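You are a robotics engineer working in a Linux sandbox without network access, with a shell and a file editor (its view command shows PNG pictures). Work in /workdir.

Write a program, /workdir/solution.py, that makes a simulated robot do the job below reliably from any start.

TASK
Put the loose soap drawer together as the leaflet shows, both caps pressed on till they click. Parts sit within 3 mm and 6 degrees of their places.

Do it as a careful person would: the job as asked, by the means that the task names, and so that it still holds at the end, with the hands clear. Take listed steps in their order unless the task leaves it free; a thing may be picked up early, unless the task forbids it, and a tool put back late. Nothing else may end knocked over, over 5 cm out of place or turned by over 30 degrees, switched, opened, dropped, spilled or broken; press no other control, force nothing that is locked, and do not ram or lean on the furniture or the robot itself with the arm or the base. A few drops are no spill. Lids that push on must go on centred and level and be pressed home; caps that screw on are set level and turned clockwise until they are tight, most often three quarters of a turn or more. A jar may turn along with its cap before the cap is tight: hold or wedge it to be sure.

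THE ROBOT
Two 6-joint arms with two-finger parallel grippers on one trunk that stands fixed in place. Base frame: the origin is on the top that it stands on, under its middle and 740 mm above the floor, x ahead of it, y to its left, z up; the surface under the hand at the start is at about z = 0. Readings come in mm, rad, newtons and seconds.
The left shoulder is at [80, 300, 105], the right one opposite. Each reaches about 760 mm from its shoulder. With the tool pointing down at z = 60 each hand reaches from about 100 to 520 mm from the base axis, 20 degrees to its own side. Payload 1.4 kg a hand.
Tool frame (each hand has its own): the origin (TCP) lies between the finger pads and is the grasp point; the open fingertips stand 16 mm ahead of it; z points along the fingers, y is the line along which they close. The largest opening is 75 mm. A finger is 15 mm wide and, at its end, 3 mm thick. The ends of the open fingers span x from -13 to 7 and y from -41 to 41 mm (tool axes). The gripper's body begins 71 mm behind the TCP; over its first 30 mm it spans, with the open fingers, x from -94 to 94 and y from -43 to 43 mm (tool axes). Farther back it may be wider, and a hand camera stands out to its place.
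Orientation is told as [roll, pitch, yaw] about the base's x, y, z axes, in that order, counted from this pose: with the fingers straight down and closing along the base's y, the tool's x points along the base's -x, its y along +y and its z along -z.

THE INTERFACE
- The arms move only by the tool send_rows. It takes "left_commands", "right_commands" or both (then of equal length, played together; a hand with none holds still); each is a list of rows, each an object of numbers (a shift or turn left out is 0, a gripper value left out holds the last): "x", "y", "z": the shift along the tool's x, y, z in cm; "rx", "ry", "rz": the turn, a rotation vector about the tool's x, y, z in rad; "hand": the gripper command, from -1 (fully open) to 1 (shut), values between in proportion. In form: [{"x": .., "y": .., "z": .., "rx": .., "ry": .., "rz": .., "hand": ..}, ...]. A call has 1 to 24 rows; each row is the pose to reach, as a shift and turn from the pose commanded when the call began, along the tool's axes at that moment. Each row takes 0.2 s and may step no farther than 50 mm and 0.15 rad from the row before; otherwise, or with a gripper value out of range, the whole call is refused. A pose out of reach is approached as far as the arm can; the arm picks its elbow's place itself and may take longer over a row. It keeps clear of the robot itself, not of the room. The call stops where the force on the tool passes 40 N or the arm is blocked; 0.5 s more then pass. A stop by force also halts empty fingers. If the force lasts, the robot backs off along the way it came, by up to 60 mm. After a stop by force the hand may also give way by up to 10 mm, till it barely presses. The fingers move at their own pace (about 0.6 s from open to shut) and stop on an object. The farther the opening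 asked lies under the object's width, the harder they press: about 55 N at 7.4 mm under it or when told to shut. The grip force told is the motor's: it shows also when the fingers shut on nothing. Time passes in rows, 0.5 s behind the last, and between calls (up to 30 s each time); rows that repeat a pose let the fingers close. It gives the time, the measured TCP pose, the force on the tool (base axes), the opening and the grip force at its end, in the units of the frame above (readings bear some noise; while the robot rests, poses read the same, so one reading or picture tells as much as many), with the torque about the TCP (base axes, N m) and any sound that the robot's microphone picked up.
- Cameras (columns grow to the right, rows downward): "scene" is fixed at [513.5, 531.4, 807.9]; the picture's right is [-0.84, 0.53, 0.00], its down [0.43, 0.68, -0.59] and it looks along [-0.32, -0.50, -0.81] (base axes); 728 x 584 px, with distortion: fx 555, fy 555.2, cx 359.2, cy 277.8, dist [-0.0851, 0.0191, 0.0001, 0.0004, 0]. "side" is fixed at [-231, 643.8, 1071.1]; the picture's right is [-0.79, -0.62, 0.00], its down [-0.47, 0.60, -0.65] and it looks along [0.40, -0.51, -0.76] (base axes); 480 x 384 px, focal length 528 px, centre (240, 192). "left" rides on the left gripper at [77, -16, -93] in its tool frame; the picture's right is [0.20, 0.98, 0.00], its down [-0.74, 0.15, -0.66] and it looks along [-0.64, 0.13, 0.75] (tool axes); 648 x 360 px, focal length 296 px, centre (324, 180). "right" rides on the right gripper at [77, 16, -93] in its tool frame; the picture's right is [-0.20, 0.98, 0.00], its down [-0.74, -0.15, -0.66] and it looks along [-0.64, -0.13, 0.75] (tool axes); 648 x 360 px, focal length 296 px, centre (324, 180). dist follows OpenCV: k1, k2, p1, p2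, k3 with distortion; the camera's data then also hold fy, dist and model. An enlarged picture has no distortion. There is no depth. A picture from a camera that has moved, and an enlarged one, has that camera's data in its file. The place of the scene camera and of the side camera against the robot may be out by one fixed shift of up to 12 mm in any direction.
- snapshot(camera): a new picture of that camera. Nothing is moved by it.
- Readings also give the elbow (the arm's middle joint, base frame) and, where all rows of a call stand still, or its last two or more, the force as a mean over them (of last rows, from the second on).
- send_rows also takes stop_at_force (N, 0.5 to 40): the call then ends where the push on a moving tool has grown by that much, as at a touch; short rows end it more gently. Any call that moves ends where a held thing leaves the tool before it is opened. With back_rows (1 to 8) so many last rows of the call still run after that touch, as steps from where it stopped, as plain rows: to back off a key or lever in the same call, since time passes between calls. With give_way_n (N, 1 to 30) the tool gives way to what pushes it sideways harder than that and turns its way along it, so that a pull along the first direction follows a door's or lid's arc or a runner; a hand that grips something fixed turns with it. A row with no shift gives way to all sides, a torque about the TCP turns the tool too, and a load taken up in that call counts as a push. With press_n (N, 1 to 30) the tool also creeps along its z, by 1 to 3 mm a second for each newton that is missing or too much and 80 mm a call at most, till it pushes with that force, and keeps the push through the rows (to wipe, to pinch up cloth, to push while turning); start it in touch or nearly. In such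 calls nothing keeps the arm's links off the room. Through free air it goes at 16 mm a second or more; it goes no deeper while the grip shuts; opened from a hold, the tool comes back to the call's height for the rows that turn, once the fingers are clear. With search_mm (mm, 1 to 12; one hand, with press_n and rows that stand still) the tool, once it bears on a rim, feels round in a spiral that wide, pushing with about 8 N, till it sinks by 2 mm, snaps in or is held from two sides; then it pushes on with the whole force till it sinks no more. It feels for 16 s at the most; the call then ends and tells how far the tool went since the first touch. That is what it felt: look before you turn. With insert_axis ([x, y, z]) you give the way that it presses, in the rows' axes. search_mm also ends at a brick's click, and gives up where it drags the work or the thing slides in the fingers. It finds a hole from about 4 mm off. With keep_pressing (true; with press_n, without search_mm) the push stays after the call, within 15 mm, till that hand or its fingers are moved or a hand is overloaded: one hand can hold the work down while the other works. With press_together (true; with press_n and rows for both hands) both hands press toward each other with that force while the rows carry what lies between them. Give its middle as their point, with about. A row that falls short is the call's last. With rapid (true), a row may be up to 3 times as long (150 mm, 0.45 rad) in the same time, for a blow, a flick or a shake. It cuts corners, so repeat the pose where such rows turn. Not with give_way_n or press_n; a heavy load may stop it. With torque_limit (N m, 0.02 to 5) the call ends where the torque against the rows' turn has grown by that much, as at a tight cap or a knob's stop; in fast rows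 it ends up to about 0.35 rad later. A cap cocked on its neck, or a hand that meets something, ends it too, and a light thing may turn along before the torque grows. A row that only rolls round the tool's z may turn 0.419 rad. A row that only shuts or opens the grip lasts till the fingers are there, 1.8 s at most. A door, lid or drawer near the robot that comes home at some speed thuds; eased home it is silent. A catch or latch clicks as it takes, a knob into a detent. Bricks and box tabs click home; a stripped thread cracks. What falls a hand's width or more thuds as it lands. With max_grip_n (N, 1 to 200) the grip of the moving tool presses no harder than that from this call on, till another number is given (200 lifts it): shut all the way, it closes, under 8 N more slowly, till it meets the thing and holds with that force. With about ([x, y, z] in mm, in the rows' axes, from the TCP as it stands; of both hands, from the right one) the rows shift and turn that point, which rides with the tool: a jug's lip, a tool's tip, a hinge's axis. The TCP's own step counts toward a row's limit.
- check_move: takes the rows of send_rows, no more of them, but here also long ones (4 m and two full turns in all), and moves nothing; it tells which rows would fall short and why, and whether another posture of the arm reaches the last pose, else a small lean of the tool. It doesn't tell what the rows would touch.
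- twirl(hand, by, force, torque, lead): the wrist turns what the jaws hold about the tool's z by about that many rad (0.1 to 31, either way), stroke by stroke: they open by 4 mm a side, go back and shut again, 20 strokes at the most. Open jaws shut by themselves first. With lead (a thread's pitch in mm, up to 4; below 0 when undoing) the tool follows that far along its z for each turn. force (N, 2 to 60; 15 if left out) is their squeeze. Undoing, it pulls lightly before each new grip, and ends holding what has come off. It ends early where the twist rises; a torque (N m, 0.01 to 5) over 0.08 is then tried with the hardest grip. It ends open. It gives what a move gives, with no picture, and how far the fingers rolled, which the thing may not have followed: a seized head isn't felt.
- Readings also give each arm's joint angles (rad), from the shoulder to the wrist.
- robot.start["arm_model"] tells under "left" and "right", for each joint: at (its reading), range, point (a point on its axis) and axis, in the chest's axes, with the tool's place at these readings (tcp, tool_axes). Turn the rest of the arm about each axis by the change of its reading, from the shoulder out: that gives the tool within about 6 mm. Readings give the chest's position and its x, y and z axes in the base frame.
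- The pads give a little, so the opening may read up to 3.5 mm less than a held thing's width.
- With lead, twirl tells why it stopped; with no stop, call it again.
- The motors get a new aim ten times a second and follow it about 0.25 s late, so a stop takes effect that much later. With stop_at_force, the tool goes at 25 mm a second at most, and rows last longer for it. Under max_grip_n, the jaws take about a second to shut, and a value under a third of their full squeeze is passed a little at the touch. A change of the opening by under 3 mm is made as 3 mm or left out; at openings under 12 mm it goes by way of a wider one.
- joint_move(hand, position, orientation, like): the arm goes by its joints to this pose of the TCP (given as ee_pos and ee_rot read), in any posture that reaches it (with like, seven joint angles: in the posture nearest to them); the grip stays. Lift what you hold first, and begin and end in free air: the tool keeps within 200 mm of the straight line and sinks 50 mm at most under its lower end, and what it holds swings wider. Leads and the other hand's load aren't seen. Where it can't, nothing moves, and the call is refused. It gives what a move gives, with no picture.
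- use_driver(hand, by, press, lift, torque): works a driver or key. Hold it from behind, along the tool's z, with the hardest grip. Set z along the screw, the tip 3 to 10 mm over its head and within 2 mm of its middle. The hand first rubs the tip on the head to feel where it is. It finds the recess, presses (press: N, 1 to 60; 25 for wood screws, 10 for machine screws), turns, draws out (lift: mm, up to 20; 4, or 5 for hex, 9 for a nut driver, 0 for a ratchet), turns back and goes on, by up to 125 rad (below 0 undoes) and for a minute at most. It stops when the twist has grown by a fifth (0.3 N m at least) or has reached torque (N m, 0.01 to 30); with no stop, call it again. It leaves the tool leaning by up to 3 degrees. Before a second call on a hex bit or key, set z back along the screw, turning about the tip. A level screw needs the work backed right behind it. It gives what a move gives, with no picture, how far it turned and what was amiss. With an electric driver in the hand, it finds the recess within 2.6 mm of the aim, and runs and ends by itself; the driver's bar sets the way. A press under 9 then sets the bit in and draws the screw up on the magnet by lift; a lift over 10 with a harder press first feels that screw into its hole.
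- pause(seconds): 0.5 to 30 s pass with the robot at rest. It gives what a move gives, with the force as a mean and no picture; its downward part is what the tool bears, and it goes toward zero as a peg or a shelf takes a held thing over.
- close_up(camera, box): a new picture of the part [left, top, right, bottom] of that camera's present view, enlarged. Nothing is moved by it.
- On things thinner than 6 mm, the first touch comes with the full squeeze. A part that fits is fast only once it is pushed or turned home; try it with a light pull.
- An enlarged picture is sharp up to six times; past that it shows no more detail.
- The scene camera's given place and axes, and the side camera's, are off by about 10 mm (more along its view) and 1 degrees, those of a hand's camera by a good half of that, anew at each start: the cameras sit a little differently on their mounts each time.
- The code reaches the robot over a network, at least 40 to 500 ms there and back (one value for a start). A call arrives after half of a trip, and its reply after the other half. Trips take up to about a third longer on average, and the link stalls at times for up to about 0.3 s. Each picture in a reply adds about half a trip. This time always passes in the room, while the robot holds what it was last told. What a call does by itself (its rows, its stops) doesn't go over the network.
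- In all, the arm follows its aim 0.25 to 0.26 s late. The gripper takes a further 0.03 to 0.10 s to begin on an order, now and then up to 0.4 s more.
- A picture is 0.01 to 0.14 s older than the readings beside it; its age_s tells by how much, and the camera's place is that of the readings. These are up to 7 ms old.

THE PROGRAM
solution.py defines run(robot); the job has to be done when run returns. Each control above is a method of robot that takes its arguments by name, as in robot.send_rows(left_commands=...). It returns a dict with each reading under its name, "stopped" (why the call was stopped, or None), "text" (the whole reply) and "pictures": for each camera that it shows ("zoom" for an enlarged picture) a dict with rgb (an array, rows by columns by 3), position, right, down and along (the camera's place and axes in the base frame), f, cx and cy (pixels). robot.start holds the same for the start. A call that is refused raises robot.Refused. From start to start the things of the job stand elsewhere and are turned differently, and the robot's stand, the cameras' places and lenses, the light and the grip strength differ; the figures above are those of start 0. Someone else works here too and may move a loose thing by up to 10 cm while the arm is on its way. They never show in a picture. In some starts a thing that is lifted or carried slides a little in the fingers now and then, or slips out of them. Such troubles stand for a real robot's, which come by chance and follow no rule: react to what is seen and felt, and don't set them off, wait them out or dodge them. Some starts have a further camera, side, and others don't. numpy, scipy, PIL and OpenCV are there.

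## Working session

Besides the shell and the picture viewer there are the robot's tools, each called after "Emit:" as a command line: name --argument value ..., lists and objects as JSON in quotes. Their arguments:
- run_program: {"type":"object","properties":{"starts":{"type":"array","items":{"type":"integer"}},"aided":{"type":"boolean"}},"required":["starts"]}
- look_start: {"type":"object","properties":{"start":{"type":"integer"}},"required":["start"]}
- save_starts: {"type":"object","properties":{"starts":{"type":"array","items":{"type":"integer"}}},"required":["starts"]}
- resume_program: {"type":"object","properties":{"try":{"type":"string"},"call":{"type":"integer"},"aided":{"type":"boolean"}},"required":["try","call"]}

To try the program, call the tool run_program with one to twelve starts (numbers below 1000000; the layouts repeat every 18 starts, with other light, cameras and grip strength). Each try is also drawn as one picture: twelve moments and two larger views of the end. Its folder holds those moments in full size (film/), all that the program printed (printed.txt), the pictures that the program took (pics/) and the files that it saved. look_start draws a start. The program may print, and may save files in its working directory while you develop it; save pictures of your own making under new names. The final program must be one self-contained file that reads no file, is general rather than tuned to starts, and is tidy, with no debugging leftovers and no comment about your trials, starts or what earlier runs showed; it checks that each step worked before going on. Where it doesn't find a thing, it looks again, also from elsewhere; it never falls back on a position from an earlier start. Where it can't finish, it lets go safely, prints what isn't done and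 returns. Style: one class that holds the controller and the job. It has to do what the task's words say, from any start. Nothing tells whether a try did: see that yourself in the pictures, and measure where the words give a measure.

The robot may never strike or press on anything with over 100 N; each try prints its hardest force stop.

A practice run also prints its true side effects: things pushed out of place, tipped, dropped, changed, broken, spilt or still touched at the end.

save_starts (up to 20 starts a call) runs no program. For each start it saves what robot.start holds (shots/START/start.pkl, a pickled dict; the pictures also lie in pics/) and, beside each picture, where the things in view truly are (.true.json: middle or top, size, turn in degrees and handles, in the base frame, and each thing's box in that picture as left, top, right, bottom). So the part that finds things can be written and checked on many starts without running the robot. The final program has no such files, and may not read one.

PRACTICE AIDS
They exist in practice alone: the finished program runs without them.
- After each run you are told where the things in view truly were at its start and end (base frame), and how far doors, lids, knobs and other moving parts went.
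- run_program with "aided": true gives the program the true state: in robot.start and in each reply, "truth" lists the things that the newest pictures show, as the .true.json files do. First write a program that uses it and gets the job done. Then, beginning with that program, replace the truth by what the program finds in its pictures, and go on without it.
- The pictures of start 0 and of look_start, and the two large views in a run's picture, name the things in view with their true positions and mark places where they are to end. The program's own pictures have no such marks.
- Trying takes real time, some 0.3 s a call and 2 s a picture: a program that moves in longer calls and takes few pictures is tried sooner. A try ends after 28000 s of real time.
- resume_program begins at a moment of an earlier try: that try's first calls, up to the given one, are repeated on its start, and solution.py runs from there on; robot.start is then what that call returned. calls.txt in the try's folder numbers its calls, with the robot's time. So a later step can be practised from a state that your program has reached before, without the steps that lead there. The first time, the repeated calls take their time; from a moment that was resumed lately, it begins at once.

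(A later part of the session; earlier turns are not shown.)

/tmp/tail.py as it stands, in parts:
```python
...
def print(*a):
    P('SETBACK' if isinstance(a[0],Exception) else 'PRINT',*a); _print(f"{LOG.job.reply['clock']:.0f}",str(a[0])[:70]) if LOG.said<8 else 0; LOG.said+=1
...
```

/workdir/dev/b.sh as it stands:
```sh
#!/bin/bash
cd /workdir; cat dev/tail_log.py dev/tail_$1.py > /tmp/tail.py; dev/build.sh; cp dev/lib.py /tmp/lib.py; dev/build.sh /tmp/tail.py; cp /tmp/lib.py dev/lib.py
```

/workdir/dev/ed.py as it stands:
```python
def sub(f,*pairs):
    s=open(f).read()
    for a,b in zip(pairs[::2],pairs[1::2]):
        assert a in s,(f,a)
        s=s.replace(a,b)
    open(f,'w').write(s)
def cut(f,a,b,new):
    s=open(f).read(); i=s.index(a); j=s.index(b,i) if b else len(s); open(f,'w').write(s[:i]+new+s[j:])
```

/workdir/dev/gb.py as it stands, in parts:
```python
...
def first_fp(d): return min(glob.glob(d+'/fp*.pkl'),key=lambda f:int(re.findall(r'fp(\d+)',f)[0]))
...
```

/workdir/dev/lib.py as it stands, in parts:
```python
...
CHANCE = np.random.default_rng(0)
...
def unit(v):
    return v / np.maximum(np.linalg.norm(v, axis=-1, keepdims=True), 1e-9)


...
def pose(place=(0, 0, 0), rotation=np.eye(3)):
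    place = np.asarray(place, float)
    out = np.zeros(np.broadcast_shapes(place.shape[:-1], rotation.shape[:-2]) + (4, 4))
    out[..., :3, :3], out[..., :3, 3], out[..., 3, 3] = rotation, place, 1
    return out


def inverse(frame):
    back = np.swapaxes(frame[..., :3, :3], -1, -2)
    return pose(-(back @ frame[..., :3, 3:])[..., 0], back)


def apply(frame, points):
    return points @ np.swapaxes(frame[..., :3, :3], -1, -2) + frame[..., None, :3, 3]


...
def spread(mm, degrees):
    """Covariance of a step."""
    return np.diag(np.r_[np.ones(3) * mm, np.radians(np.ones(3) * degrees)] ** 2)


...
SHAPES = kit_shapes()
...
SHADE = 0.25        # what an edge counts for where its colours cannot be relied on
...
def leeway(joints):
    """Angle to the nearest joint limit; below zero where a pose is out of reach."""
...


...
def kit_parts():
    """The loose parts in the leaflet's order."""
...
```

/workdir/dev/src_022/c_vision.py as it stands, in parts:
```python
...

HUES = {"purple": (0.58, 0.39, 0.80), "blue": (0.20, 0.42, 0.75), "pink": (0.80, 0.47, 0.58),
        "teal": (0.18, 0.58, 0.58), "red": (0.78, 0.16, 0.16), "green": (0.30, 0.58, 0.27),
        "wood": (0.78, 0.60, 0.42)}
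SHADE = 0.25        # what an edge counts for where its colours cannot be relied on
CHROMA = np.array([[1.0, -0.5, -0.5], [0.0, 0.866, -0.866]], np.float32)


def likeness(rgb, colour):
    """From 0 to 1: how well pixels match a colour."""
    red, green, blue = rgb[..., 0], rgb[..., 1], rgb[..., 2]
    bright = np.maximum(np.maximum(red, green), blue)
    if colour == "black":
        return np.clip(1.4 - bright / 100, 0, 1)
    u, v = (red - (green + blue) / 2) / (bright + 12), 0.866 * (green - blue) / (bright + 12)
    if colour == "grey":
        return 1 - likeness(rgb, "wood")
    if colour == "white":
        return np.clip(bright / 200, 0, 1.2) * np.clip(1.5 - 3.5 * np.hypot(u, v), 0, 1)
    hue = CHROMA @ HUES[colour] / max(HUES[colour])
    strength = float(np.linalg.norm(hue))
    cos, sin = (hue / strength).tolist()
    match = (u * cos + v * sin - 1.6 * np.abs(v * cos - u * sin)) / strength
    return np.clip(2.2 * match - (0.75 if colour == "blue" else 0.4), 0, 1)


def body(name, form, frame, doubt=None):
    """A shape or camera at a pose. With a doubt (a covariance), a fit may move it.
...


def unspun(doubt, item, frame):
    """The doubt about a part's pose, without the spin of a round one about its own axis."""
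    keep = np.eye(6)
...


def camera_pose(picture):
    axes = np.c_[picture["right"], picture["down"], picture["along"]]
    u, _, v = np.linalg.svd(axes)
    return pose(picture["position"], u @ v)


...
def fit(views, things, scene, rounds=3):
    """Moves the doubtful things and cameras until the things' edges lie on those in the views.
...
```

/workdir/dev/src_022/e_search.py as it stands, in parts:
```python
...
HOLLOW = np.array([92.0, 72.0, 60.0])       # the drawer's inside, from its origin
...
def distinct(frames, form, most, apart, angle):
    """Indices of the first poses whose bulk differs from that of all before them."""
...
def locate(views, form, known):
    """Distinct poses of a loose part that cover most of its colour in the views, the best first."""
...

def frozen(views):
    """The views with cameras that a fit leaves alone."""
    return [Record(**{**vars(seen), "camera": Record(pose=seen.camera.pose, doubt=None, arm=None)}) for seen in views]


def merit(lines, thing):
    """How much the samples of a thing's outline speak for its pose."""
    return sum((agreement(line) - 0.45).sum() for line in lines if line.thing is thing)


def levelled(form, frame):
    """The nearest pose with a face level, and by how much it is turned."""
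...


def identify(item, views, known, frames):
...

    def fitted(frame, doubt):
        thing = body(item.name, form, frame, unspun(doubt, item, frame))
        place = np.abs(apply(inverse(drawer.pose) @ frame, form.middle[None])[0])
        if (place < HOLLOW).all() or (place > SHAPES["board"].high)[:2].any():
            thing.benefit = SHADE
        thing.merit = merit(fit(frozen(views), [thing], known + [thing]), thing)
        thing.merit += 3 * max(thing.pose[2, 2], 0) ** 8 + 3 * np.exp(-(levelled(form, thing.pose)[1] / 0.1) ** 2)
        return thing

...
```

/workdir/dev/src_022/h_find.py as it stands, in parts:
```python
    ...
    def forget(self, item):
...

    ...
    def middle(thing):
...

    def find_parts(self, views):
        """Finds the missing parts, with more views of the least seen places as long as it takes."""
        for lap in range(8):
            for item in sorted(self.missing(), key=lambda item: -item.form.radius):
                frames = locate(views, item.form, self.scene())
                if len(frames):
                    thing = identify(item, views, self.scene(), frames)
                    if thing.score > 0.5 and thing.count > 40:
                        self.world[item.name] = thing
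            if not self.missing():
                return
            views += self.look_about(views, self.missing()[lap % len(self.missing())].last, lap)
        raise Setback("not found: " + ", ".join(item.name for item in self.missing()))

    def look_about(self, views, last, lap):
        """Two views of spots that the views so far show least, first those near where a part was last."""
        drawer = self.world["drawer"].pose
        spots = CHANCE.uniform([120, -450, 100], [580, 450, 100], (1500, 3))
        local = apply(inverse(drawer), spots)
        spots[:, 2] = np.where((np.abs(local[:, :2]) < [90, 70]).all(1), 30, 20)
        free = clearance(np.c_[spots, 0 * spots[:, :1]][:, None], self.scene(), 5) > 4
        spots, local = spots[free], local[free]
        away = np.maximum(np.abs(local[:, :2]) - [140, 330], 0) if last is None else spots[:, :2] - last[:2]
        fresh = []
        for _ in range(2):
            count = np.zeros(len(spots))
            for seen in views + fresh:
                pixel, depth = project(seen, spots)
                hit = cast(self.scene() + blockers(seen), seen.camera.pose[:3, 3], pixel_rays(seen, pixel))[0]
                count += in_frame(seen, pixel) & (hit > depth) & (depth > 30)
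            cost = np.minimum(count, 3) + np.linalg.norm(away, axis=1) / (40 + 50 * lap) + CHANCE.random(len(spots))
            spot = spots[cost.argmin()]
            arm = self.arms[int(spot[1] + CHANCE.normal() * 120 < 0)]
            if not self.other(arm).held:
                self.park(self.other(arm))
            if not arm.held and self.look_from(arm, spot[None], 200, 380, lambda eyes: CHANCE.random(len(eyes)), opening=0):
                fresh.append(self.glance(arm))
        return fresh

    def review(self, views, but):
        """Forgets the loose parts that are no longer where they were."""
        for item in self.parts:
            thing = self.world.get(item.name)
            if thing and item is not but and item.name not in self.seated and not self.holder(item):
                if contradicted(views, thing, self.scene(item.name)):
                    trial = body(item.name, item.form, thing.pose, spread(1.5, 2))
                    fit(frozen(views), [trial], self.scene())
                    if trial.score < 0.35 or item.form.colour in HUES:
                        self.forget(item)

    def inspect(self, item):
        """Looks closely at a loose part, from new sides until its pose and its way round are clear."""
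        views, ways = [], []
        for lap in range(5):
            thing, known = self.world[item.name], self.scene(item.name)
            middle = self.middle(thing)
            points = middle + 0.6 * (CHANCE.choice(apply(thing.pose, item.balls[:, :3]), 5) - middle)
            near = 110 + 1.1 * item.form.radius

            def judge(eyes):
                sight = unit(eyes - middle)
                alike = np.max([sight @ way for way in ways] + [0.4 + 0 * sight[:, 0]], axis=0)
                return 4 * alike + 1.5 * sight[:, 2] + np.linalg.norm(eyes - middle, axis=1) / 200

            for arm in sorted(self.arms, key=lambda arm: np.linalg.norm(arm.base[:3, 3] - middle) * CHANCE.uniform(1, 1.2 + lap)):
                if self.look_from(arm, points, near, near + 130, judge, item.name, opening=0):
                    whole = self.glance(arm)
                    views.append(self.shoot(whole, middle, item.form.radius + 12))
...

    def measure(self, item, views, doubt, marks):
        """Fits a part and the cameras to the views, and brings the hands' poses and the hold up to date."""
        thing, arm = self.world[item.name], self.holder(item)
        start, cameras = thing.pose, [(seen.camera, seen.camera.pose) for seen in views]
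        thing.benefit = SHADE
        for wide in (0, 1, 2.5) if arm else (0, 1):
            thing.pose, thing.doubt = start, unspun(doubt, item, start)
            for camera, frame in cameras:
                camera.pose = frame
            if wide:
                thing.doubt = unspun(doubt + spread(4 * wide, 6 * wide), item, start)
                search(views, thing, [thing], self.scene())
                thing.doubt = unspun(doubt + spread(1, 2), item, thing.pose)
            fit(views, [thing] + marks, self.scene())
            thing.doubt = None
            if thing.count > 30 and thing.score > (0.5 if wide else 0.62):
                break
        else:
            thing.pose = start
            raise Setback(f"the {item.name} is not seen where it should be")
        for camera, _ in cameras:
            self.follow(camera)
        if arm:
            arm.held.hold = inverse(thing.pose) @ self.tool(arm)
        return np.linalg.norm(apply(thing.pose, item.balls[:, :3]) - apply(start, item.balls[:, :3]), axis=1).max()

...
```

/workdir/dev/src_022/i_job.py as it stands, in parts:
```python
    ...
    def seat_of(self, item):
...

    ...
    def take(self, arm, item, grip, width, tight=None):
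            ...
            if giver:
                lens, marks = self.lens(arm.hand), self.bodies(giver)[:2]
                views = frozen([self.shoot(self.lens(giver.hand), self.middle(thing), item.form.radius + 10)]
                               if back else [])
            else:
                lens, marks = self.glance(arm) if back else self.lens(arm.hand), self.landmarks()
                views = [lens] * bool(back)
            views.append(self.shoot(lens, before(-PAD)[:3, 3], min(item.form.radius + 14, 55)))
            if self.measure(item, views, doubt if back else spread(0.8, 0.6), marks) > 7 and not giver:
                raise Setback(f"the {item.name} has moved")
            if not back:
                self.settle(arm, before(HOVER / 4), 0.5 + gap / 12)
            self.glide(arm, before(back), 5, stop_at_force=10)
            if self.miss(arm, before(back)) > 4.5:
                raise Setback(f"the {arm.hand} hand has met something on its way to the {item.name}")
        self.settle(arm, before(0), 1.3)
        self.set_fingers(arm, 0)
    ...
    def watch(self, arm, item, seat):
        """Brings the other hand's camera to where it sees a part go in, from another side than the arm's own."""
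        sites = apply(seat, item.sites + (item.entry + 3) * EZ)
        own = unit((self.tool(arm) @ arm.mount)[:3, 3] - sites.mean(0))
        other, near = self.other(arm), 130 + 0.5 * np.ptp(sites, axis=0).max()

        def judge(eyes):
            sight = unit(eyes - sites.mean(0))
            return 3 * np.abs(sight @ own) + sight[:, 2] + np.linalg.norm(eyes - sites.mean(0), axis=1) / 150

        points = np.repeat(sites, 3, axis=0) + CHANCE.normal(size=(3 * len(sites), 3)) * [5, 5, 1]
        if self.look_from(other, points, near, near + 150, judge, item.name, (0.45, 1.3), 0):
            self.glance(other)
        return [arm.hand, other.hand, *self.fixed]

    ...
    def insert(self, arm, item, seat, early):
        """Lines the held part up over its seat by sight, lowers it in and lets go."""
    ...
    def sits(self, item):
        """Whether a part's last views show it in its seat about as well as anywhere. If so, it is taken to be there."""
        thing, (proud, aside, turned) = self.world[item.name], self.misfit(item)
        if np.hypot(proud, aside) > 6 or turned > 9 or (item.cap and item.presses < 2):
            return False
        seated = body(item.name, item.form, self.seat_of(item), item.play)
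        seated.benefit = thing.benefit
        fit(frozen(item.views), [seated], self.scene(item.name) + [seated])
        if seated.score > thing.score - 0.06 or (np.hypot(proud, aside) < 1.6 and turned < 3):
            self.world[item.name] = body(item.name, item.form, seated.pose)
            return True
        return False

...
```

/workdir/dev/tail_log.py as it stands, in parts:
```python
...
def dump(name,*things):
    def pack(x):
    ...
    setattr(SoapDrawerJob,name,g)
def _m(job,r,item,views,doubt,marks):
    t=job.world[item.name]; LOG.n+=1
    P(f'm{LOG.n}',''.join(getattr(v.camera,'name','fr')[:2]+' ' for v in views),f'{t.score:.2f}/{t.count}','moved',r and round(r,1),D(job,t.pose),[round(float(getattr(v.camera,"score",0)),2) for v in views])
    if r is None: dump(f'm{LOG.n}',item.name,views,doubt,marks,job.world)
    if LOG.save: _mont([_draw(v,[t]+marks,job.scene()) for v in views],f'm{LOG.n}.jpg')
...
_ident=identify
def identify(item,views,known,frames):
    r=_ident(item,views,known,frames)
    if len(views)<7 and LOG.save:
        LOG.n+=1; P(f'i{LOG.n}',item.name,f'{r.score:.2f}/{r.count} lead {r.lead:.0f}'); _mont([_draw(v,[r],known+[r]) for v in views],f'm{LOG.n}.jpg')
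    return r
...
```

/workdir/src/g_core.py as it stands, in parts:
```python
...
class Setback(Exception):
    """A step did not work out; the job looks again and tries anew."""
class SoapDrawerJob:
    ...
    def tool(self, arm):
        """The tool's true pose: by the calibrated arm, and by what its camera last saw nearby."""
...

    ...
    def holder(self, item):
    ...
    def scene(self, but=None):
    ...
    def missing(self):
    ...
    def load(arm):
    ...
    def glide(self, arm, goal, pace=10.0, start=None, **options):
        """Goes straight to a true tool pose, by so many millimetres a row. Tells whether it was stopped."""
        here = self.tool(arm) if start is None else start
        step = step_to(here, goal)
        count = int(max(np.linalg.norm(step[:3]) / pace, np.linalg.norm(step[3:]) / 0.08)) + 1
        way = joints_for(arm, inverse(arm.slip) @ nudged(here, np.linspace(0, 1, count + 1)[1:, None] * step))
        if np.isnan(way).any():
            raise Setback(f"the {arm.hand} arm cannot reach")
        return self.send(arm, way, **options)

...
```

```bash
cd /workdir && df -h . | tail -1 && grep -n "CHROMA\|HUES" src/*.py && python - <<'E'
import sys; sys.path.insert(0,'dev')
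from ed import *
cut('src/c_vision.py','HUES = {','SHADE =','''# For each colour: its hue in degrees, its full saturation, and how much a miss in hue counts.
HUES = {"purple": (-93, 0.44, 1.1), "blue": (-143, 0.62, 1.4), "pink": (-17, 0.36, 1.6), "teal": (178, 0.62, 1.1),
        "red": (0, 0.79, 1.6), "green": (113, 0.47, 0.6), "wood": (30, 0.40, 1.6)}
''')
sub('src/c_vision.py','CHROMA = np.array([[1.0, -0.5, -0.5], [0.0, 0.866, -0.866]], np.float32)\n','',
'''    hue = CHROMA @ HUES[colour] / max(HUES[colour])
    strength = float(np.linalg.norm(hue))
    cos, sin = (hue / strength).tolist()
    match = (u * cos + v * sin - 1.6 * np.abs(v * cos - u * sin)) / strength
''','''    hue, saturation, strictness = HUES[colour]
    cos, sin = float(np.cos(np.radians(hue))), float(np.sin(np.radians(hue)))
    match = (u * cos + v * sin - strictness * np.abs(v * cos - u * sin)) / saturation
''',
'''def camera_pose(picture):''','''def pinched(doubt, tool):
    """The doubt about a held part's pose: it slides and turns between the pads, but hardly across them."""
    across, keep = np.outer(tool[:3, 1], tool[:3, 1]), np.eye(6)
    keep[:3, :3] -= 0.5 * across
    keep[3:, 3:] = 0.4 * np.eye(3) + 0.6 * across
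    return keep @ doubt @ keep


def camera_pose(picture):''')
sub('src/e_search.py','''    def fitted(frame, doubt):
        thing = body(item.name, form, frame, unspun(doubt, item, frame))''','''    def fitted(frame, doubt, chosen=slice(None)):
        thing = body(item.name, form, frame, unspun(doubt, item, frame))''',
'''merit(fit(frozen(views), [thing], known + [thing]), thing)''','''merit(fit(frozen(views[chosen]), [thing], known + [thing]), thing)''')
sub('src/g_core.py','''        if np.isnan(way).any():
            raise Setback''','''        if np.isnan(way).any() or leeway(way[-1]) < 0.005:
            raise Setback''')
sub('src/i_job.py','''        own = unit((self.tool(arm) @ arm.mount)[:3, 3] - sites.mean(0))
''','''        own, across = unit((self.tool(arm) @ arm.mount)[:3, 3] - sites.mean(0)), self.tool(arm)[:3, 1]
''','''            return 3 * np.abs(sight @ own) + sight[:, 2] + np.linalg.norm(eyes - sites.mean(0), axis=1) / 150
''','''            return (3 * np.abs(sight @ own) + 8 * np.maximum(0.45 - np.abs(sight @ across), 0) + sight[:, 2]
                    + np.linalg.norm(eyes - sites.mean(0), axis=1) / 150)
''')
E
cat src/b_shapes.py | sed -n 1,70p
```

```text
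/dev/vda        252G  5.0G   77G   7% /
src/c_vision.py:3:HUES = {"purple": (0.58, 0.39, 0.80), "blue": (0.20, 0.42, 0.75), "pink": (0.80, 0.47, 0.58),
src/c_vision.py:7:CHROMA = np.array([[1.0, -0.5, -0.5], [0.0, 0.866, -0.866]], np.float32)
src/c_vision.py:21:    hue = CHROMA @ HUES[colour] / max(HUES[colour])
src/c_vision.py:136:    if line.thing.form.colour in HUES:
src/h_find.py:58:                    if trial.score < 0.35 or item.form.colour in HUES:
# ---------------------------------------------------------------- the kit
# Millimetres. The drawer's frame has its origin under the drawer's middle, x toward its back and z up.
# Each part's frame has its origin at its foot and lies parallel to the drawer's when the part is seated.

def pair(x0, x1, y0, y1, z0, z1, bevel=0.3, x=None, y=None):
    """Two boxes, mirrored about the given x or y and counted from there."""
    if x is not None:
        return [box(x + side * x0, x + side * x1, y0, y1, z0, z1, bevel) for side in (1, -1)]
    return [box(x0, x1, y + side * y0, y + side * y1, z0, z1, bevel) for side in (1, -1)]


def tray(length, width, wall, foot, floor, top):
    return [*pair(-length, length, width - wall, width, foot, top, y=0),
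            *pair(length - wall, length, wall - width, width - wall, foot, top, x=0),
            box(wall - length, length - wall, wall - width, width - wall, foot, floor)]


def plate(length, width):
    """A divider's wall with the lead-in at its foot."""
    return [hull([(x * (length - cut), y * (width - cut), z)
                  for x in (1, -1) for y in (1, -1) for z, cut in ((0, 1.4), (1.5, 0), (55, 0))])]


def bored(radius, height, bore, ends, groove=None):
    marks = [ring_edge(0, 0, height * (up > 0), bore, up, flat=True) for up in ends]
    return [rod(0, 0, radius, 0, height)], marks + ([ring_edge(0, 0, groove, radius)] if groove else [])


def kit_shapes():
    flange = hull([(x, y, z) for y in (-82, 82) for x, z in
                   ((-95, 0), (-92, 0), (-92, 57.8), (-93.5, 60), (-94.5, 60), (-95, 57.8))])
    drawer = [flange, box(92, 95, -75, 75, 0, 60), *pair(-92, 92, 72, 75, 0, 60, y=0), box(-92, 92, -72, 72, 0, 4),
              *pair(-92, -87, 2.25, 5.35, 4, 52.3, 0.1, y=-12), *pair(87, 92, 2.25, 5.35, 4, 52.3, 0.1, y=-12),
              *pair(2.25, 5.35, -72, -67, 4, 52.3, 0.1, x=-22), *pair(2.25, 5.35, 67, 72, 4, 52.3, 0.1, x=50),
              rod(-30, 32, 4, 4, 50, 1.5), rod(75, 32, 8, 4, 38, 0.6), rod(75, 32, 4, 38, 47, 1.5)]
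    clips = [*pair(-62, -38, 75.3, 87.7, 0, 10, 2, y=0), *pair(58, 82, 75.3, 87.7, 0, 10, 2, y=0),
             box(95.5, 107.7, -30, 30, 0, 10, 2), *pair(-26, 14, 2.3, 8.6, 0, 12, 1, y=145),
             *pair(2.3, 8.6, 230, 270, 0, 12, 1, x=50), *pair(2.3, 8.6, 230, 270, 0, 12, 1, x=-30),
             *pair(7.5, 13.6, -270, -170, 0, 12, 1, x=90)]
    long, short, gate = plate(91.6, 2), plate(2, 28.6), plate(2, 40.5)
    ribs = pair(2.2, 5.4, 2, 7, 2.7, 48, 0.1, x=50) + pair(2.2, 5.4, -7, -2, 2.7, 48, 0.1, x=-22)
    cup = tray(53.2, 26.2, 3, 1.4, 4.3, 40) + [box(-22, -16, -14, 14, 4.3, 54, 1), rod(25, 0, 8, 4.3, 12, 0.6),
                                               rod(25, 0, 5, 12, 36, 1.5)]
    panel = [box(-14, 0, -88, 88, 0, 70, 2.5), box(0, 2.8, -70, 70, 60, 63),
             *pair(0, 3.8, 82.6, 88, 5.5, 56.3, y=0), *pair(3.8, 7, 77, 88, 5.5, 56.3, y=0)]
    sieve = [box(-28.7, 28.7, -26.3, 26.3, 1, 5.2, 0.5), rod(0, 0, 6, 5.2, 52)]
    sheet = hull([(x, y, z) for y in (-210, 210) for x, z in ((-96, 1), (-94, 0), (41, 264), (39, 265))])
    prop = hull([(x, y, z) for y in (-200, 200) for x, z in ((-93, 0), (96, 0), (39, 255))])
    return {"table": shape("wood", [box(-100, 800, -700, 700, -40, 0)]),
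            "mast": shape("black", [rod(0, 0, 50, 0, 110), rod(0, 0, 24, 110, 900)]),
            "leaflet": shape("white", [sheet], plain=[prop], bulk=[prop]),
            "drawer": shape("white", drawer),
            "board": shape("grey", [box(-145, 125, -330, 330, -12, 0, 1.5)]),
            "clips": shape("black", clips),
            "long divider": shape("purple", long + ribs, bulk=long),
            "liquid gate": shape("blue", gate),
            "short divider": shape("purple", short),
            "softener cup": shape("pink", cup, plain=[box(-52, 52, -25, 25, 0, 1.4)],
                                  bulk=[box(-53.2, 53.2, -26.2, 26.2, 0, 40)]),
            "siphon cap": shape("blue", *bored(9.5, 42, 5.5, [-1], 26)),
            "prewash sieve": shape("teal", sieve, plain=[box(-27.7, 27.7, -25.3, 25.3, 0, 1)], bulk=sieve),
            "release catch": shape("green", *bored(9, 20, 4.5, [-1], 11)),
            "level float": shape("red", *bored(12, 22.2, 5.4, [-1, 1])),
            "front panel": shape("white", panel, bulk=panel[:1])}


SHAPES = kit_shapes()
```

```bash
cd /workdir && python - <<'E'
import sys; sys.path.insert(0,'dev')
from ed import *
cut('src/e_search.py','def frozen(views):','def merit(','''def frozen(views, slack=None):
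    """The views with copies of their cameras, which a fit leaves alone or moves within a slack."""
    return [Record(**{**vars(seen), "camera": Record(pose=seen.camera.pose, doubt=slack, arm=None)}) for seen in views]


''')
cut('src/e_search.py','def identify(item',None,'''def refitted(item, views, known, frame, doubt, slack=None, benefit=SHADE):
    """The part, fitted to the views from a pose on."""
    thing = body(item.name, item.form, frame, unspun(doubt, item, frame))
    thing.benefit = benefit
    thing.merit, thing.doubt = merit(fit(frozen(views, slack), [thing], known + [thing]), thing), None
    return thing


def identify(item, views, known, frames):
    """The part at the best of the poses, or of their lookalikes, with its edges fitted to the views.

    Its .lead tells by how much it beats the other lookalikes."""
    form, drawer = item.form, next(thing for thing in known if thing.name == "drawer")

    def fitted(frame, doubt, slack=None):
        place = np.abs(apply(inverse(drawer.pose) @ frame, form.middle[None])[0])
        on_board = (place < SHAPES["board"].high)[:2].all() and (place > HOLLOW).any()
        thing = refitted(item, views, known, frame, doubt, slack, drawer.benefit if on_board else SHADE)
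        thing.merit += 3 * max(thing.pose[2, 2], 0) ** 8 + 3 * np.exp(-(levelled(form, thing.pose)[1] / 0.1) ** 2)
        return thing

    def ranked(things):
        return sorted(things, key=lambda thing: -thing.merit)

    found = ranked(fitted(frame, spread(3, 6)) for frame in frames)
    found = ranked(found + [fitted(levelled(form, thing.pose)[0], spread(3, [1, 1, 5])) for thing in found[:2]])
    frames = np.array([thing.pose for thing in found if thing.merit >= found[0].merit - 0.4 * found[0].count])
    families = [ranked(fitted(frame @ flip, spread(1.5, 3), spread(0.8, 0.1)) for flip in item.lookalikes)
                for frame in frames[distinct(frames, form, 3, 5, 0.2)]]
    first, *rest = max(families, key=lambda family: family[0].merit)
    best = fitted(first.pose, spread(1, 2))
    best.lead = first.merit - rest[0].merit if rest else np.inf
    return best
''')
sub('src/h_find.py','''                    trial = body(item.name, item.form, thing.pose, spread(1.5, 2))
                    fit(frozen(views), [trial], self.scene())
                    if trial.score < 0.35 or item.form.colour in HUES:
                        self.forget(item)
''','''                    if item.form.colour in HUES or self.refit(item, views, thing.pose, spread(1.5, 2)).score < 0.35:
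                        self.forget(item)
''','''    def find_parts(self, views):''','''    def refit(self, item, views, frame, doubt):
        return refitted(item, views, self.scene(item.name), frame, doubt)

    def find_parts(self, views):''',
'''        for lap in range(8):
            for item in sorted(self.missing(), key=lambda item: -item.form.radius):
                frames = locate(views, item.form, self.scene())
                if len(frames):
                    thing = identify(item, views, self.scene(), frames)
                    if thing.score > 0.5 and thing.count > 40:
                        self.world[item.name] = thing
            if not self.missing():
                return
            views += self.look_about(views, self.missing()[lap % len(self.missing())].last, lap)
''','''        for lap in range(8):
            hints = []
            for item in sorted(self.missing(), key=lambda item: -item.form.radius):
                frames = locate(views, item.form, self.scene())
                thing = identify(item, views, self.scene(), frames) if len(frames) else None
                if thing and thing.score > 0.5 and thing.count > 40:
                    self.world[item.name] = thing
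                else:
                    hints.append((self.middle(thing), 10) if thing and lap % 3 == 0 else (item.last, 40 + 50 * lap))
            if not hints:
                return
            views += self.look_about(views, *hints[lap % len(hints)])
''','''    def look_about(self, views, last, lap):
        """Two views of spots that the views so far show least, first those near where a part was last."""''','''    def look_about(self, views, hint, reach):
        """Two views of spots that the views so far show least, rather those within reach of a hint or the board."""''',
'''if last is None else spots[:, :2] - last[:2]''','''if hint is None else spots[:, :2] - hint[:2]''',
'''/ (40 + 50 * lap) + CHANCE''','''/ reach + CHANCE''',
'''        """Fits a part and the cameras to the views, and brings the hands' poses and the hold up to date."""
        thing, arm = self.world[item.name], self.holder(item)
        start, cameras = thing.pose, [(seen.camera, seen.camera.pose) for seen in views]
        thing.benefit = SHADE
        for wide in (0, 1, 2.5) if arm else (0, 1):
            thing.pose, thing.doubt = start, unspun(doubt, item, start)
''','''        """Fits a part and the cameras to the views, and brings the hands' poses and the hold up to date.

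        Gives how far the part is from where it was taken to be. A part that is hidden may stay there."""
        thing, arm = self.world[item.name], self.holder(item)
        start, cameras = thing.pose, [(seen.camera, seen.camera.pose) for seen in views]
        thing.benefit = SHADE
        for wide in (0, 1, 2.5) if arm else (0, 1):
            thing.pose, thing.doubt = start, unspun(pinched(doubt, self.tool(arm)) if arm else doubt, item, start)
''','''def measure(self, item, views, doubt, marks):''','''def measure(self, item, views, doubt, marks, may_hide=False):''',
'''            thing.doubt = None
            if thing.count > 30 and''','''            thing.doubt = None
            if thing.count <= 30 and may_hide and not wide:
                thing.pose = start
                break
            if thing.count > 30 and''')
sub('src/i_job.py','''spread(0.8, 0.6), marks) > 7''','''spread(0.8, 0.6), marks, True) > 7''',
'''        seated = body(item.name, item.form, self.seat_of(item), item.play)
        seated.benefit = thing.benefit
        fit(frozen(item.views), [seated], self.scene(item.name) + [seated])
        if seated.score > thing.score - 0.06 or (np.hypot(proud, aside) < 1.6 and turned < 3):
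            self.world[item.name] = body(item.name, item.form, seated.pose)
''','''        seated = self.refit(item, item.views, self.seat_of(item), item.play)
        if seated.score > thing.score - 0.06 or (np.hypot(proud, aside) < 1.6 and turned < 3):
            self.world[item.name] = seated
''','''            thing, known = self.world[item.name], self.scene(item.name)
            found = body(item.name, item.form, thing.pose, unspun(spread(2, 2), item, thing.pose))
            found.benefit = SHADE
            fit(frozen(views), [found], known + [found])
            moved = np.linalg.norm(self.middle(found) - self.middle(thing))
''','''            found = self.refit(item, views, self.world[item.name].pose, spread(2, 2))
            moved = np.linalg.norm(self.middle(found) - self.middle(self.world[item.name]))
''')
sub('dev/tail_log.py','def _m(job,r,item,views,doubt,marks):','def _m(job,r,item,views,doubt,marks,hide=0):','    if r is None: dump(','    if r is None or r>5: dump(')
E
grep -n "benefit" src/*.py
```

```text
src/c_vision.py:28:    Its benefit is what an edge counts for although the colours do not match."""
src/c_vision.py:29:    return Record(name=name, form=form, pose=frame, doubt=doubt, benefit=0.03)
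src/c_vision.py:143:        gate = np.where(line.free[:, None], np.clip(2 * (inside - outside), line.thing.benefit, 1),
src/c_vision.py:144:                        np.clip(np.minimum(inside, outside), line.thing.benefit, 0.6))
src/e_search.py:240:def refitted(item, views, known, frame, doubt, slack=None, benefit=SHADE):
src/e_search.py:243:    thing.benefit = benefit
src/e_search.py:257:        thing = refitted(item, views, known, frame, doubt, slack, drawer.benefit if on_board else SHADE)
src/h_find.py:104:        thing.benefit = SHADE
```

```bash
cd /workdir && python - <<'E'
import sys; sys.path.insert(0,'dev')
from ed import *
sub('src/c_vision.py','SHADE = 0.25        # what an edge counts for where its colours cannot be relied on','LIGHT, SHADE = 0.03, 0.25       # what an edge of the wrong colours counts for in plain light, and elsewhere','benefit=0.03','benefit=LIGHT')
sub('src/e_search.py','drawer.benefit if','LIGHT if')
E
dev/b.sh a; cd dev; cat > fp.py <<'E'
from gb import *
for d in sys.argv[1:]:
    views,world=load(first_fp(d)); t=time.time()
    job=SoapDrawerJob.__new__(SoapDrawerJob); job.parts=kit_parts(); job.seated=set(); job.world=world
    def la(*a): raise Setback(str([i.name for i in job.missing()])+str(a[1:]))
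    job.look_about=la
    try: job.find_parts(views); e=''
    except Setback as x: e=x
    w=min((pickle.load(open(f,'rb')) for f in glob.glob(d+'/[cb][kw]*.pkl')),key=lambda x:x['calls'])['world']
    print(d[-3:],' '.join(f"{n[:4]} {job.world[n].score:.2f}/{np.linalg.norm(job.middle(job.world[n])-job.middle(w[n])) if n in w else -1:.0f}" for n in [i.name for i in job.parts] if n in job.world),e,f'{time.time()-t:.0f}s',flush=True)
E
(OMP_NUM_THREADS=1 python fp.py ../runs/022_start1* > /tmp/o1 2>&1 &  OMP_NUM_THREADS=1 python fp.py ../runs/020_start* >/tmp/o2 2>&1; wait); cat /tmp/o1 /tmp/o2
```

```text
187 long 0.72/0 liqu 0.65/0 shor 0.75/0 soft 0.86/0 siph 0.74/0 prew 0.81/0 rele 0.85/0 leve 0.90/0 fron 0.97/0  18s
189 long 0.78/0 liqu 0.73/0 shor 0.68/2 soft 0.86/0 siph 0.72/0 prew 0.73/0 rele 0.82/0 leve 0.90/0 fron 0.91/0  18s
190 long 0.83/0 liqu 0.69/0 shor 0.68/0 soft 0.80/0 siph 0.60/0 prew 0.72/1 rele 0.73/1 leve 0.89/0 fron 0.91/0  18s
191 long 0.82/0 liqu 0.72/0 shor 0.67/0 soft 0.85/0 siph 0.66/0 prew 0.84/0 rele 0.86/0 leve 0.92/0 fron 0.97/0  18s
192 long 0.63/0 liqu 0.66/0 shor 0.74/0 soft 0.82/0 siph 0.75/0 prew 0.75/0 rele 0.70/0 leve 0.88/0 fron 0.86/3  18s
193 long 0.77/0 liqu 0.66/0 shor 0.66/0 soft 0.84/0 siph 0.75/0 prew 0.80/0 rele 0.75/-1 leve 0.92/0 fron 0.96/0  18s
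194 long 0.72/1 liqu 0.69/0 shor 0.73/0 soft 0.80/0 siph 0.80/0 prew 0.71/1 rele 0.82/0 leve 0.92/0 fron 0.95/0  17s
195 long 0.66/1 liqu 0.60/1 shor 0.72/2 soft 0.83/0 siph 0.70/0 prew 0.74/0 rele 0.80/0 leve 0.90/0 fron 0.90/4  17s
196 long 0.78/0 liqu 0.62/1 shor 0.64/0 soft 0.83/0 siph 0.69/0 prew 0.72/0 rele 0.78/0 leve 0.88/0 fron 0.94/0  18s
197 long 0.82/0 liqu 0.59/0 shor 0.66/2 soft 0.85/0 siph 0.71/0 prew 0.79/0 rele 0.73/0 leve 0.78/0 ['front panel'](None, 40) 15s
198 long 0.66/0 liqu 0.57/0 shor 0.68/1 soft 0.82/0 siph 0.69/0 prew 0.73/2 rele 0.76/0 leve 0.89/1 fron 0.95/0  16s
180 long 0.66/0 liqu 0.61/1 shor 0.65/1 soft 0.86/0 siph 0.77/0 prew 0.74/0 rele 0.80/0 leve 0.92/0 fron 0.95/5  17s
181 long 0.78/0 liqu 0.69/0 shor 0.72/0 soft 0.83/0 siph 0.79/0 prew 0.66/0 rele 0.73/0 leve 0.88/0 fron 0.88/0  17s
182 long 0.84/0 liqu 0.71/0 shor 0.72/0 soft 0.77/0 siph 0.65/1 prew 0.72/1 rele 0.82/1 leve 0.91/0 fron 0.90/0  19s
183 long 0.81/0 shor 0.76/0 soft 0.81/0 siph 0.78/0 prew 0.77/0 rele 0.70/0 leve 0.89/0 fron 0.85/0 ['liquid gate'](array([309.54, 308.28,  27.98]), 10) 16s
184 long 0.84/0 liqu 0.70/0 shor 0.74/1 soft 0.74/1 siph 0.76/0 prew 0.68/3 rele 0.66/0 leve 0.87/0 fron 0.74/8  18s
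185 long 0.85/0 liqu 0.67/0 shor 0.74/0 soft 0.84/0 siph 0.75/0 prew 0.73/0 rele 0.70/0 leve 0.77/0 fron 0.91/0  18s
186 long 0.83/0 liqu 0.77/0 shor 0.76/1 soft 0.80/0 siph 0.72/0 prew 0.74/0 rele 0.83/0 leve 0.89/0 fron 0.94/1  18s
188 long 0.82/1 liqu 0.64/0 shor 0.66/0 soft 0.84/0 siph 0.71/0 prew 0.73/0 rele 0.77/0 leve 0.89/0 fron 0.95/0  18s
```

Emit:
run_program --starts '[189,198]'

```text
start 189: the program ran to its end; ended at 818 s after 474 calls; force stops 0; side effects: none; picture: runs/023_start189/film.png
truly, at the start (base frame, mm): long divider middle [423.0, 192.0, 40.0], turned -101.0 degrees; short divider middle [502.0, 284.0, 40.0], turned -101.0 degrees; liquid gate middle [423.0, 299.0, 40.0], turned -101.0 degrees; softener cup middle [313.0, -104.0, 39.0], turned 177.0 degrees; prewash sieve middle [286.0, -209.0, 38.0], turned -101.0 degrees; level float middle [309.0, 398.0, 11.0], turned -103.0 degrees; drawer front panel middle [457.0, -186.0, 47.0], turned -101.0 degrees; siphon cap middle [386.0, -92.0, 22.0], turned -34.0 degrees; release catch middle [353.0, -319.0, 9.0], turned -5.0 degrees; small yellow t-shirt middle [423.0, 540.0, 30.0], its own corners (two of the hem, then the upper outer ends) [[367.0, 534.0, 1.0], [391.0, 593.0, 1.0], [423.0, 637.0, 1.0], [464.0, 514.0, 1.0]], the middle of its top edge [421.0, 592.0, 33.0], 21% lying open; soap drawer middle [406.0, 48.0, 42.0], turned -101.0 degrees; soap drawer parts board middle [396.0, 49.0, 12.0], turned -101.0 degrees; soap drawer leaflet middle [654.0, 6.0, 133.0], turned -100.0 degrees
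truly, at the end (base frame, mm): long divider middle [400.0, 35.0, 44.0], turned -101.0 degrees; short divider middle [372.0, 9.0, 44.0], turned 79.0 degrees; liquid gate middle [458.0, 67.0, 44.0], turned 79.0 degrees; softener cup middle [432.0, -3.0, 43.0], turned -103.0 degrees; prewash sieve middle [339.0, 14.0, 42.0], turned -101.0 degrees; level float middle [379.0, 84.0, 27.0], turned -94.0 degrees; drawer front panel middle [306.0, 66.0, 49.0], turned -101.0 degrees; siphon cap middle [456.0, -8.0, 49.0], turned -13.0 degrees; release catch middle [482.0, 63.0, 60.0], turned -105.0 degrees; hand towel middle [47.0, -483.0, 433.0], its own corners [[-73.0, -464.0, 305.0], [160.0, -516.0, 307.0], [162.0, -493.0, 315.0], [-68.0, -454.0, 316.0]], 6% lying open; small yellow t-shirt middle [423.0, 540.0, 30.0], its own corners (two of the hem, then the upper outer ends) [[367.0, 534.0, 1.0], [391.0, 593.0, 1.0], [423.0, 637.0, 1.0], [464.0, 514.0, 1.0]], the middle of its top edge [421.0, 592.0, 33.0], 21% lying open; soap drawer middle [402.0, 46.0, 42.0], turned -101.0 degrees; soap drawer parts board middle [393.0, 49.0, 12.0], turned -101.0 degrees
233 the left hand has met something on its way to the short divider
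365 the siphon cap is not as it seemed
818 The soap drawer is put together.
seated 9 cpu 92

start 198: the program ran to its end; ended at 897 s after 458 calls; force stops 0; side effects: none; picture: runs/023_start198/film.png
truly, at the start (base frame, mm): long divider middle [272.0, 226.0, 22.0], turned -88.0 degrees; short divider middle [395.0, 366.0, 40.0], turned -88.0 degrees; liquid gate middle [315.0, 364.0, 40.0], turned -88.0 degrees; softener cup middle [348.0, -78.0, 39.0], turned -78.0 degrees; prewash sieve middle [268.0, -210.0, 38.0], turned 18.0 degrees; level float middle [219.0, 298.0, 23.0], turned 19.0 degrees; drawer front panel middle [452.0, -102.0, 47.0], turned -88.0 degrees; siphon cap middle [403.0, -4.0, 21.0], turned -140.0 degrees; release catch middle [415.0, -142.0, 22.0], turned 147.0 degrees; soap drawer middle [352.0, 114.0, 42.0], turned -88.0 degrees; soap drawer parts board middle [342.0, 115.0, 12.0], turned -88.0 degrees; soap drawer leaflet middle [607.0, 107.0, 133.0], turned -85.0 degrees; small yellow t-shirt middle [264.0, 600.0, 30.0], its own corners (two of the hem, then the upper outer ends) [[210.0, 582.0, 1.0], [221.0, 645.0, 1.0], [243.0, 694.0, 1.0], [309.0, 583.0, 1.0]], the middle of its top edge [250.0, 650.0, 33.0], 21% lying open
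truly, at the end (base frame, mm): long divider middle [353.0, 103.0, 44.0], turned -89.0 degrees; short divider middle [331.0, 72.0, 44.0], turned 91.0 degrees; liquid gate middle [401.0, 147.0, 44.0], turned 91.0 degrees; softener cup middle [390.0, 73.0, 43.0], turned -90.0 degrees; prewash sieve middle [297.0, 71.0, 42.0], turned 91.0 degrees; level float middle [321.0, 147.0, 27.0], turned -14.0 degrees; drawer front panel middle [253.0, 112.0, 49.0], turned -89.0 degrees; siphon cap middle [415.0, 73.0, 49.0], turned -8.0 degrees; release catch middle [426.0, 149.0, 60.0], turned 151.0 degrees; hand towel middle [115.0, -481.0, 433.0], its own corners [[-6.0, -487.0, 305.0], [233.0, -488.0, 307.0], [230.0, -465.0, 315.0], [-3.0, -476.0, 316.0]], 6% lying open; soap drawer middle [352.0, 115.0, 42.0], turned -89.0 degrees; soap drawer parts board middle [342.0, 115.0, 12.0], turned -88.0 degrees; small yellow t-shirt middle [264.0, 600.0, 30.0], its own corners (two of the hem, then the upper outer ends) [[210.0, 582.0, 1.0], [221.0, 645.0, 1.0], [243.0, 694.0, 1.0], [309.0, 583.0, 1.0]], the middle of its top edge [250.0, 650.0, 33.0], 21% lying open; soap drawer leaflet middle [607.0, 107.0, 133.0], turned -85.0 degrees
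144 the right hand has met something on its way to the long divider
896 The soap drawer is put together.
seated 9 cpu 92
```

```bash
cd /workdir && grep -B9 -A2 "SETBACK the left" runs/023_start189/log.txt | cut -c1-220; grep -B6 "SETBACK the siph" runs/023_start189/log.txt | cut -c1-200;  grep -B8 -A6 "SETBACK" runs/023_start198/log.txt | cut -c1-220; grep -h "stopped in" runs/023_start189/log.txt | cut -c1-200
```

```text
 215.6#122   glance l 0.85/178 [-0.3 -1.4 -0.1]
 222.8#126   glance l 0.90/238 [-0.4 -0.4 -0. ]
 222.8#127   i19 short divider 0.87/237 lead 17
 222.8#127  inspected short divider [ 50.  250.4   0.2][0.1 0.  0.2] 0.87 17.0
 222.8#127  way short divider left insert 3.5 0.0
 222.8#127  take left short divider [-0. -5. 52.] [ 0.    0.5  -0.87] 4 
 230.3#130   glance l 0.98/150 [-0.8  0.1  0.2]
 230.3#131   m20 le le  0.96/130 moved 0.3 [ 49.8 250.5   0.3][ 0.5  0.1 -0. ] [0.98, 0.98]
 233.2#132   glide l [ 4.3  1.3 -1.1] [-0.1  0.1  0.1] F [-1.9  0.7 -0.3]  {'stop_at_force': 10} 
 233.2#132 SETBACK the left hand has met something on its way to the short divider
 233.2#132 get_clear
 235.0#133  glide l [-0.1  0.4 -2.3] [ 0.3 -0.1  0. ] F [-3.2  0.9 -1.4]  {'stop_at_force': 15} 
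 355.4#213   misfit softener cup [0.2 1.5 0.2]
 355.4#213  SITS softener cup [ 38.7 -44.9   4.2][-0.   0.1  0.1]
 359.6#215   glance r 0.83/456 [-0.2  1.2 -0. ]
 365.0#218   glance r 0.84/483 [ 0.  -0.4 -0.2]
 365.0#219   i33 siphon cap 0.01/205 lead 16
 365.0#219   forget siphon cap
 365.0#219 SETBACK the siphon cap is not as it seemed
 120.7#41    glide l [-0.5  0.8  0.1] [-0.2 -0.   0.2] F [-0.1 -0.3  0.7]  {'stop_at_force': 10} 
 122.4#42   got 54.1
 126.6#43   glide l [ 2.4 -0.4  0.9] [ 0.  -0.1  0.3] F [ 0.  -0.8 -1.7] [-77.6 140.6  71.4][88.3 -4.4 -3.4] {'pace': 5, 'stop_at_force': 25} 
 126.6#43  way long divider left hand_over 3.9 
 126.6#43  hand_over
 136.5#45   take right long divider [-8.  0. 52.] [ 0.5   0.   -0.87] 4 
 140.6#48    m4 fr ri  0.82/292 moved 1.9 [ 36.3 -48.3  80.9][47.1 20.4 17.5] [0.83, 0.82]
 144.3#49    glide r [ 1.7 -0.7 -4.4] [-0.7 -0.1 -0.2] F [-0.4 -1.4  0.2]  {'stop_at_force': 10} 
 144.3#49 SETBACK the right hand has met something on its way to the long divider
 144.3#49 get_clear
 147.2#50  glide r [-1.3 -0.  -0.2] [-0.1  0.1  0.3] F [-0.5  0.8 -1.5]  {'stop_at_force': 15} 
 149.5#51  glide l [0.  0.3 0.5] [ 0.3  0.1 -0.1] F [-0.3 -0.1 -2.2] [ 36.3 -48.8  98.4][46.8 20.3 17.5] {'pace': 5, 'stop_at_force': 25} 
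 149.5#51  way long divider left hand_over 4.0 
 149.5#51  hand_over
 156.5#53   take right long divider [-8.  0. 52.] [ 0.5   0.   -0.87] 4 
 188.1#99    glide l [ 0.3  0.2 -8. ] [ 0.5 -0.1 -0. ] F [-0.7  0.6 -0.6] [49.8 30.3 11.7][   0.1   -0.8 -180. ] {'touching': True, 'stop_at_force': 8} stopped in row 12 (left hand): the force on the 
 195.2#105    glide l [-0.2 -0.2 -9.3] [ 1.1  0.  -0. ] F [0.6 1.2 3.8] [50.3 30.3 12.9][   0.3   -1.6 -180. ] {'touching': True, 'stop_at_force': 12} stopped in row 5 (left hand): the force on the to
 475.2#275    glide r [ -1.2  -1.5 -15.4] [-0.4  0.5 -0.1] F [-2.2 -1.2  0.7] [ 64.3 -44.   17.4][  0.3   0.  -59.9] {'pace': 2.5, 'touching': True, 'stop_at_force': 16} stopped in row 8 (right hand):
 666.3#383    glide l [ -0.1  -0.3 -14.7] [-0.1  0.2  0.1] F [-3.9  1.3  0.2] [75.  31.4 38.5][   0.2   -0.  -105.2] {'pace': 2.5, 'touching': True, 'stop_at_force': 16} stopped in row 7 (left hand): 
```

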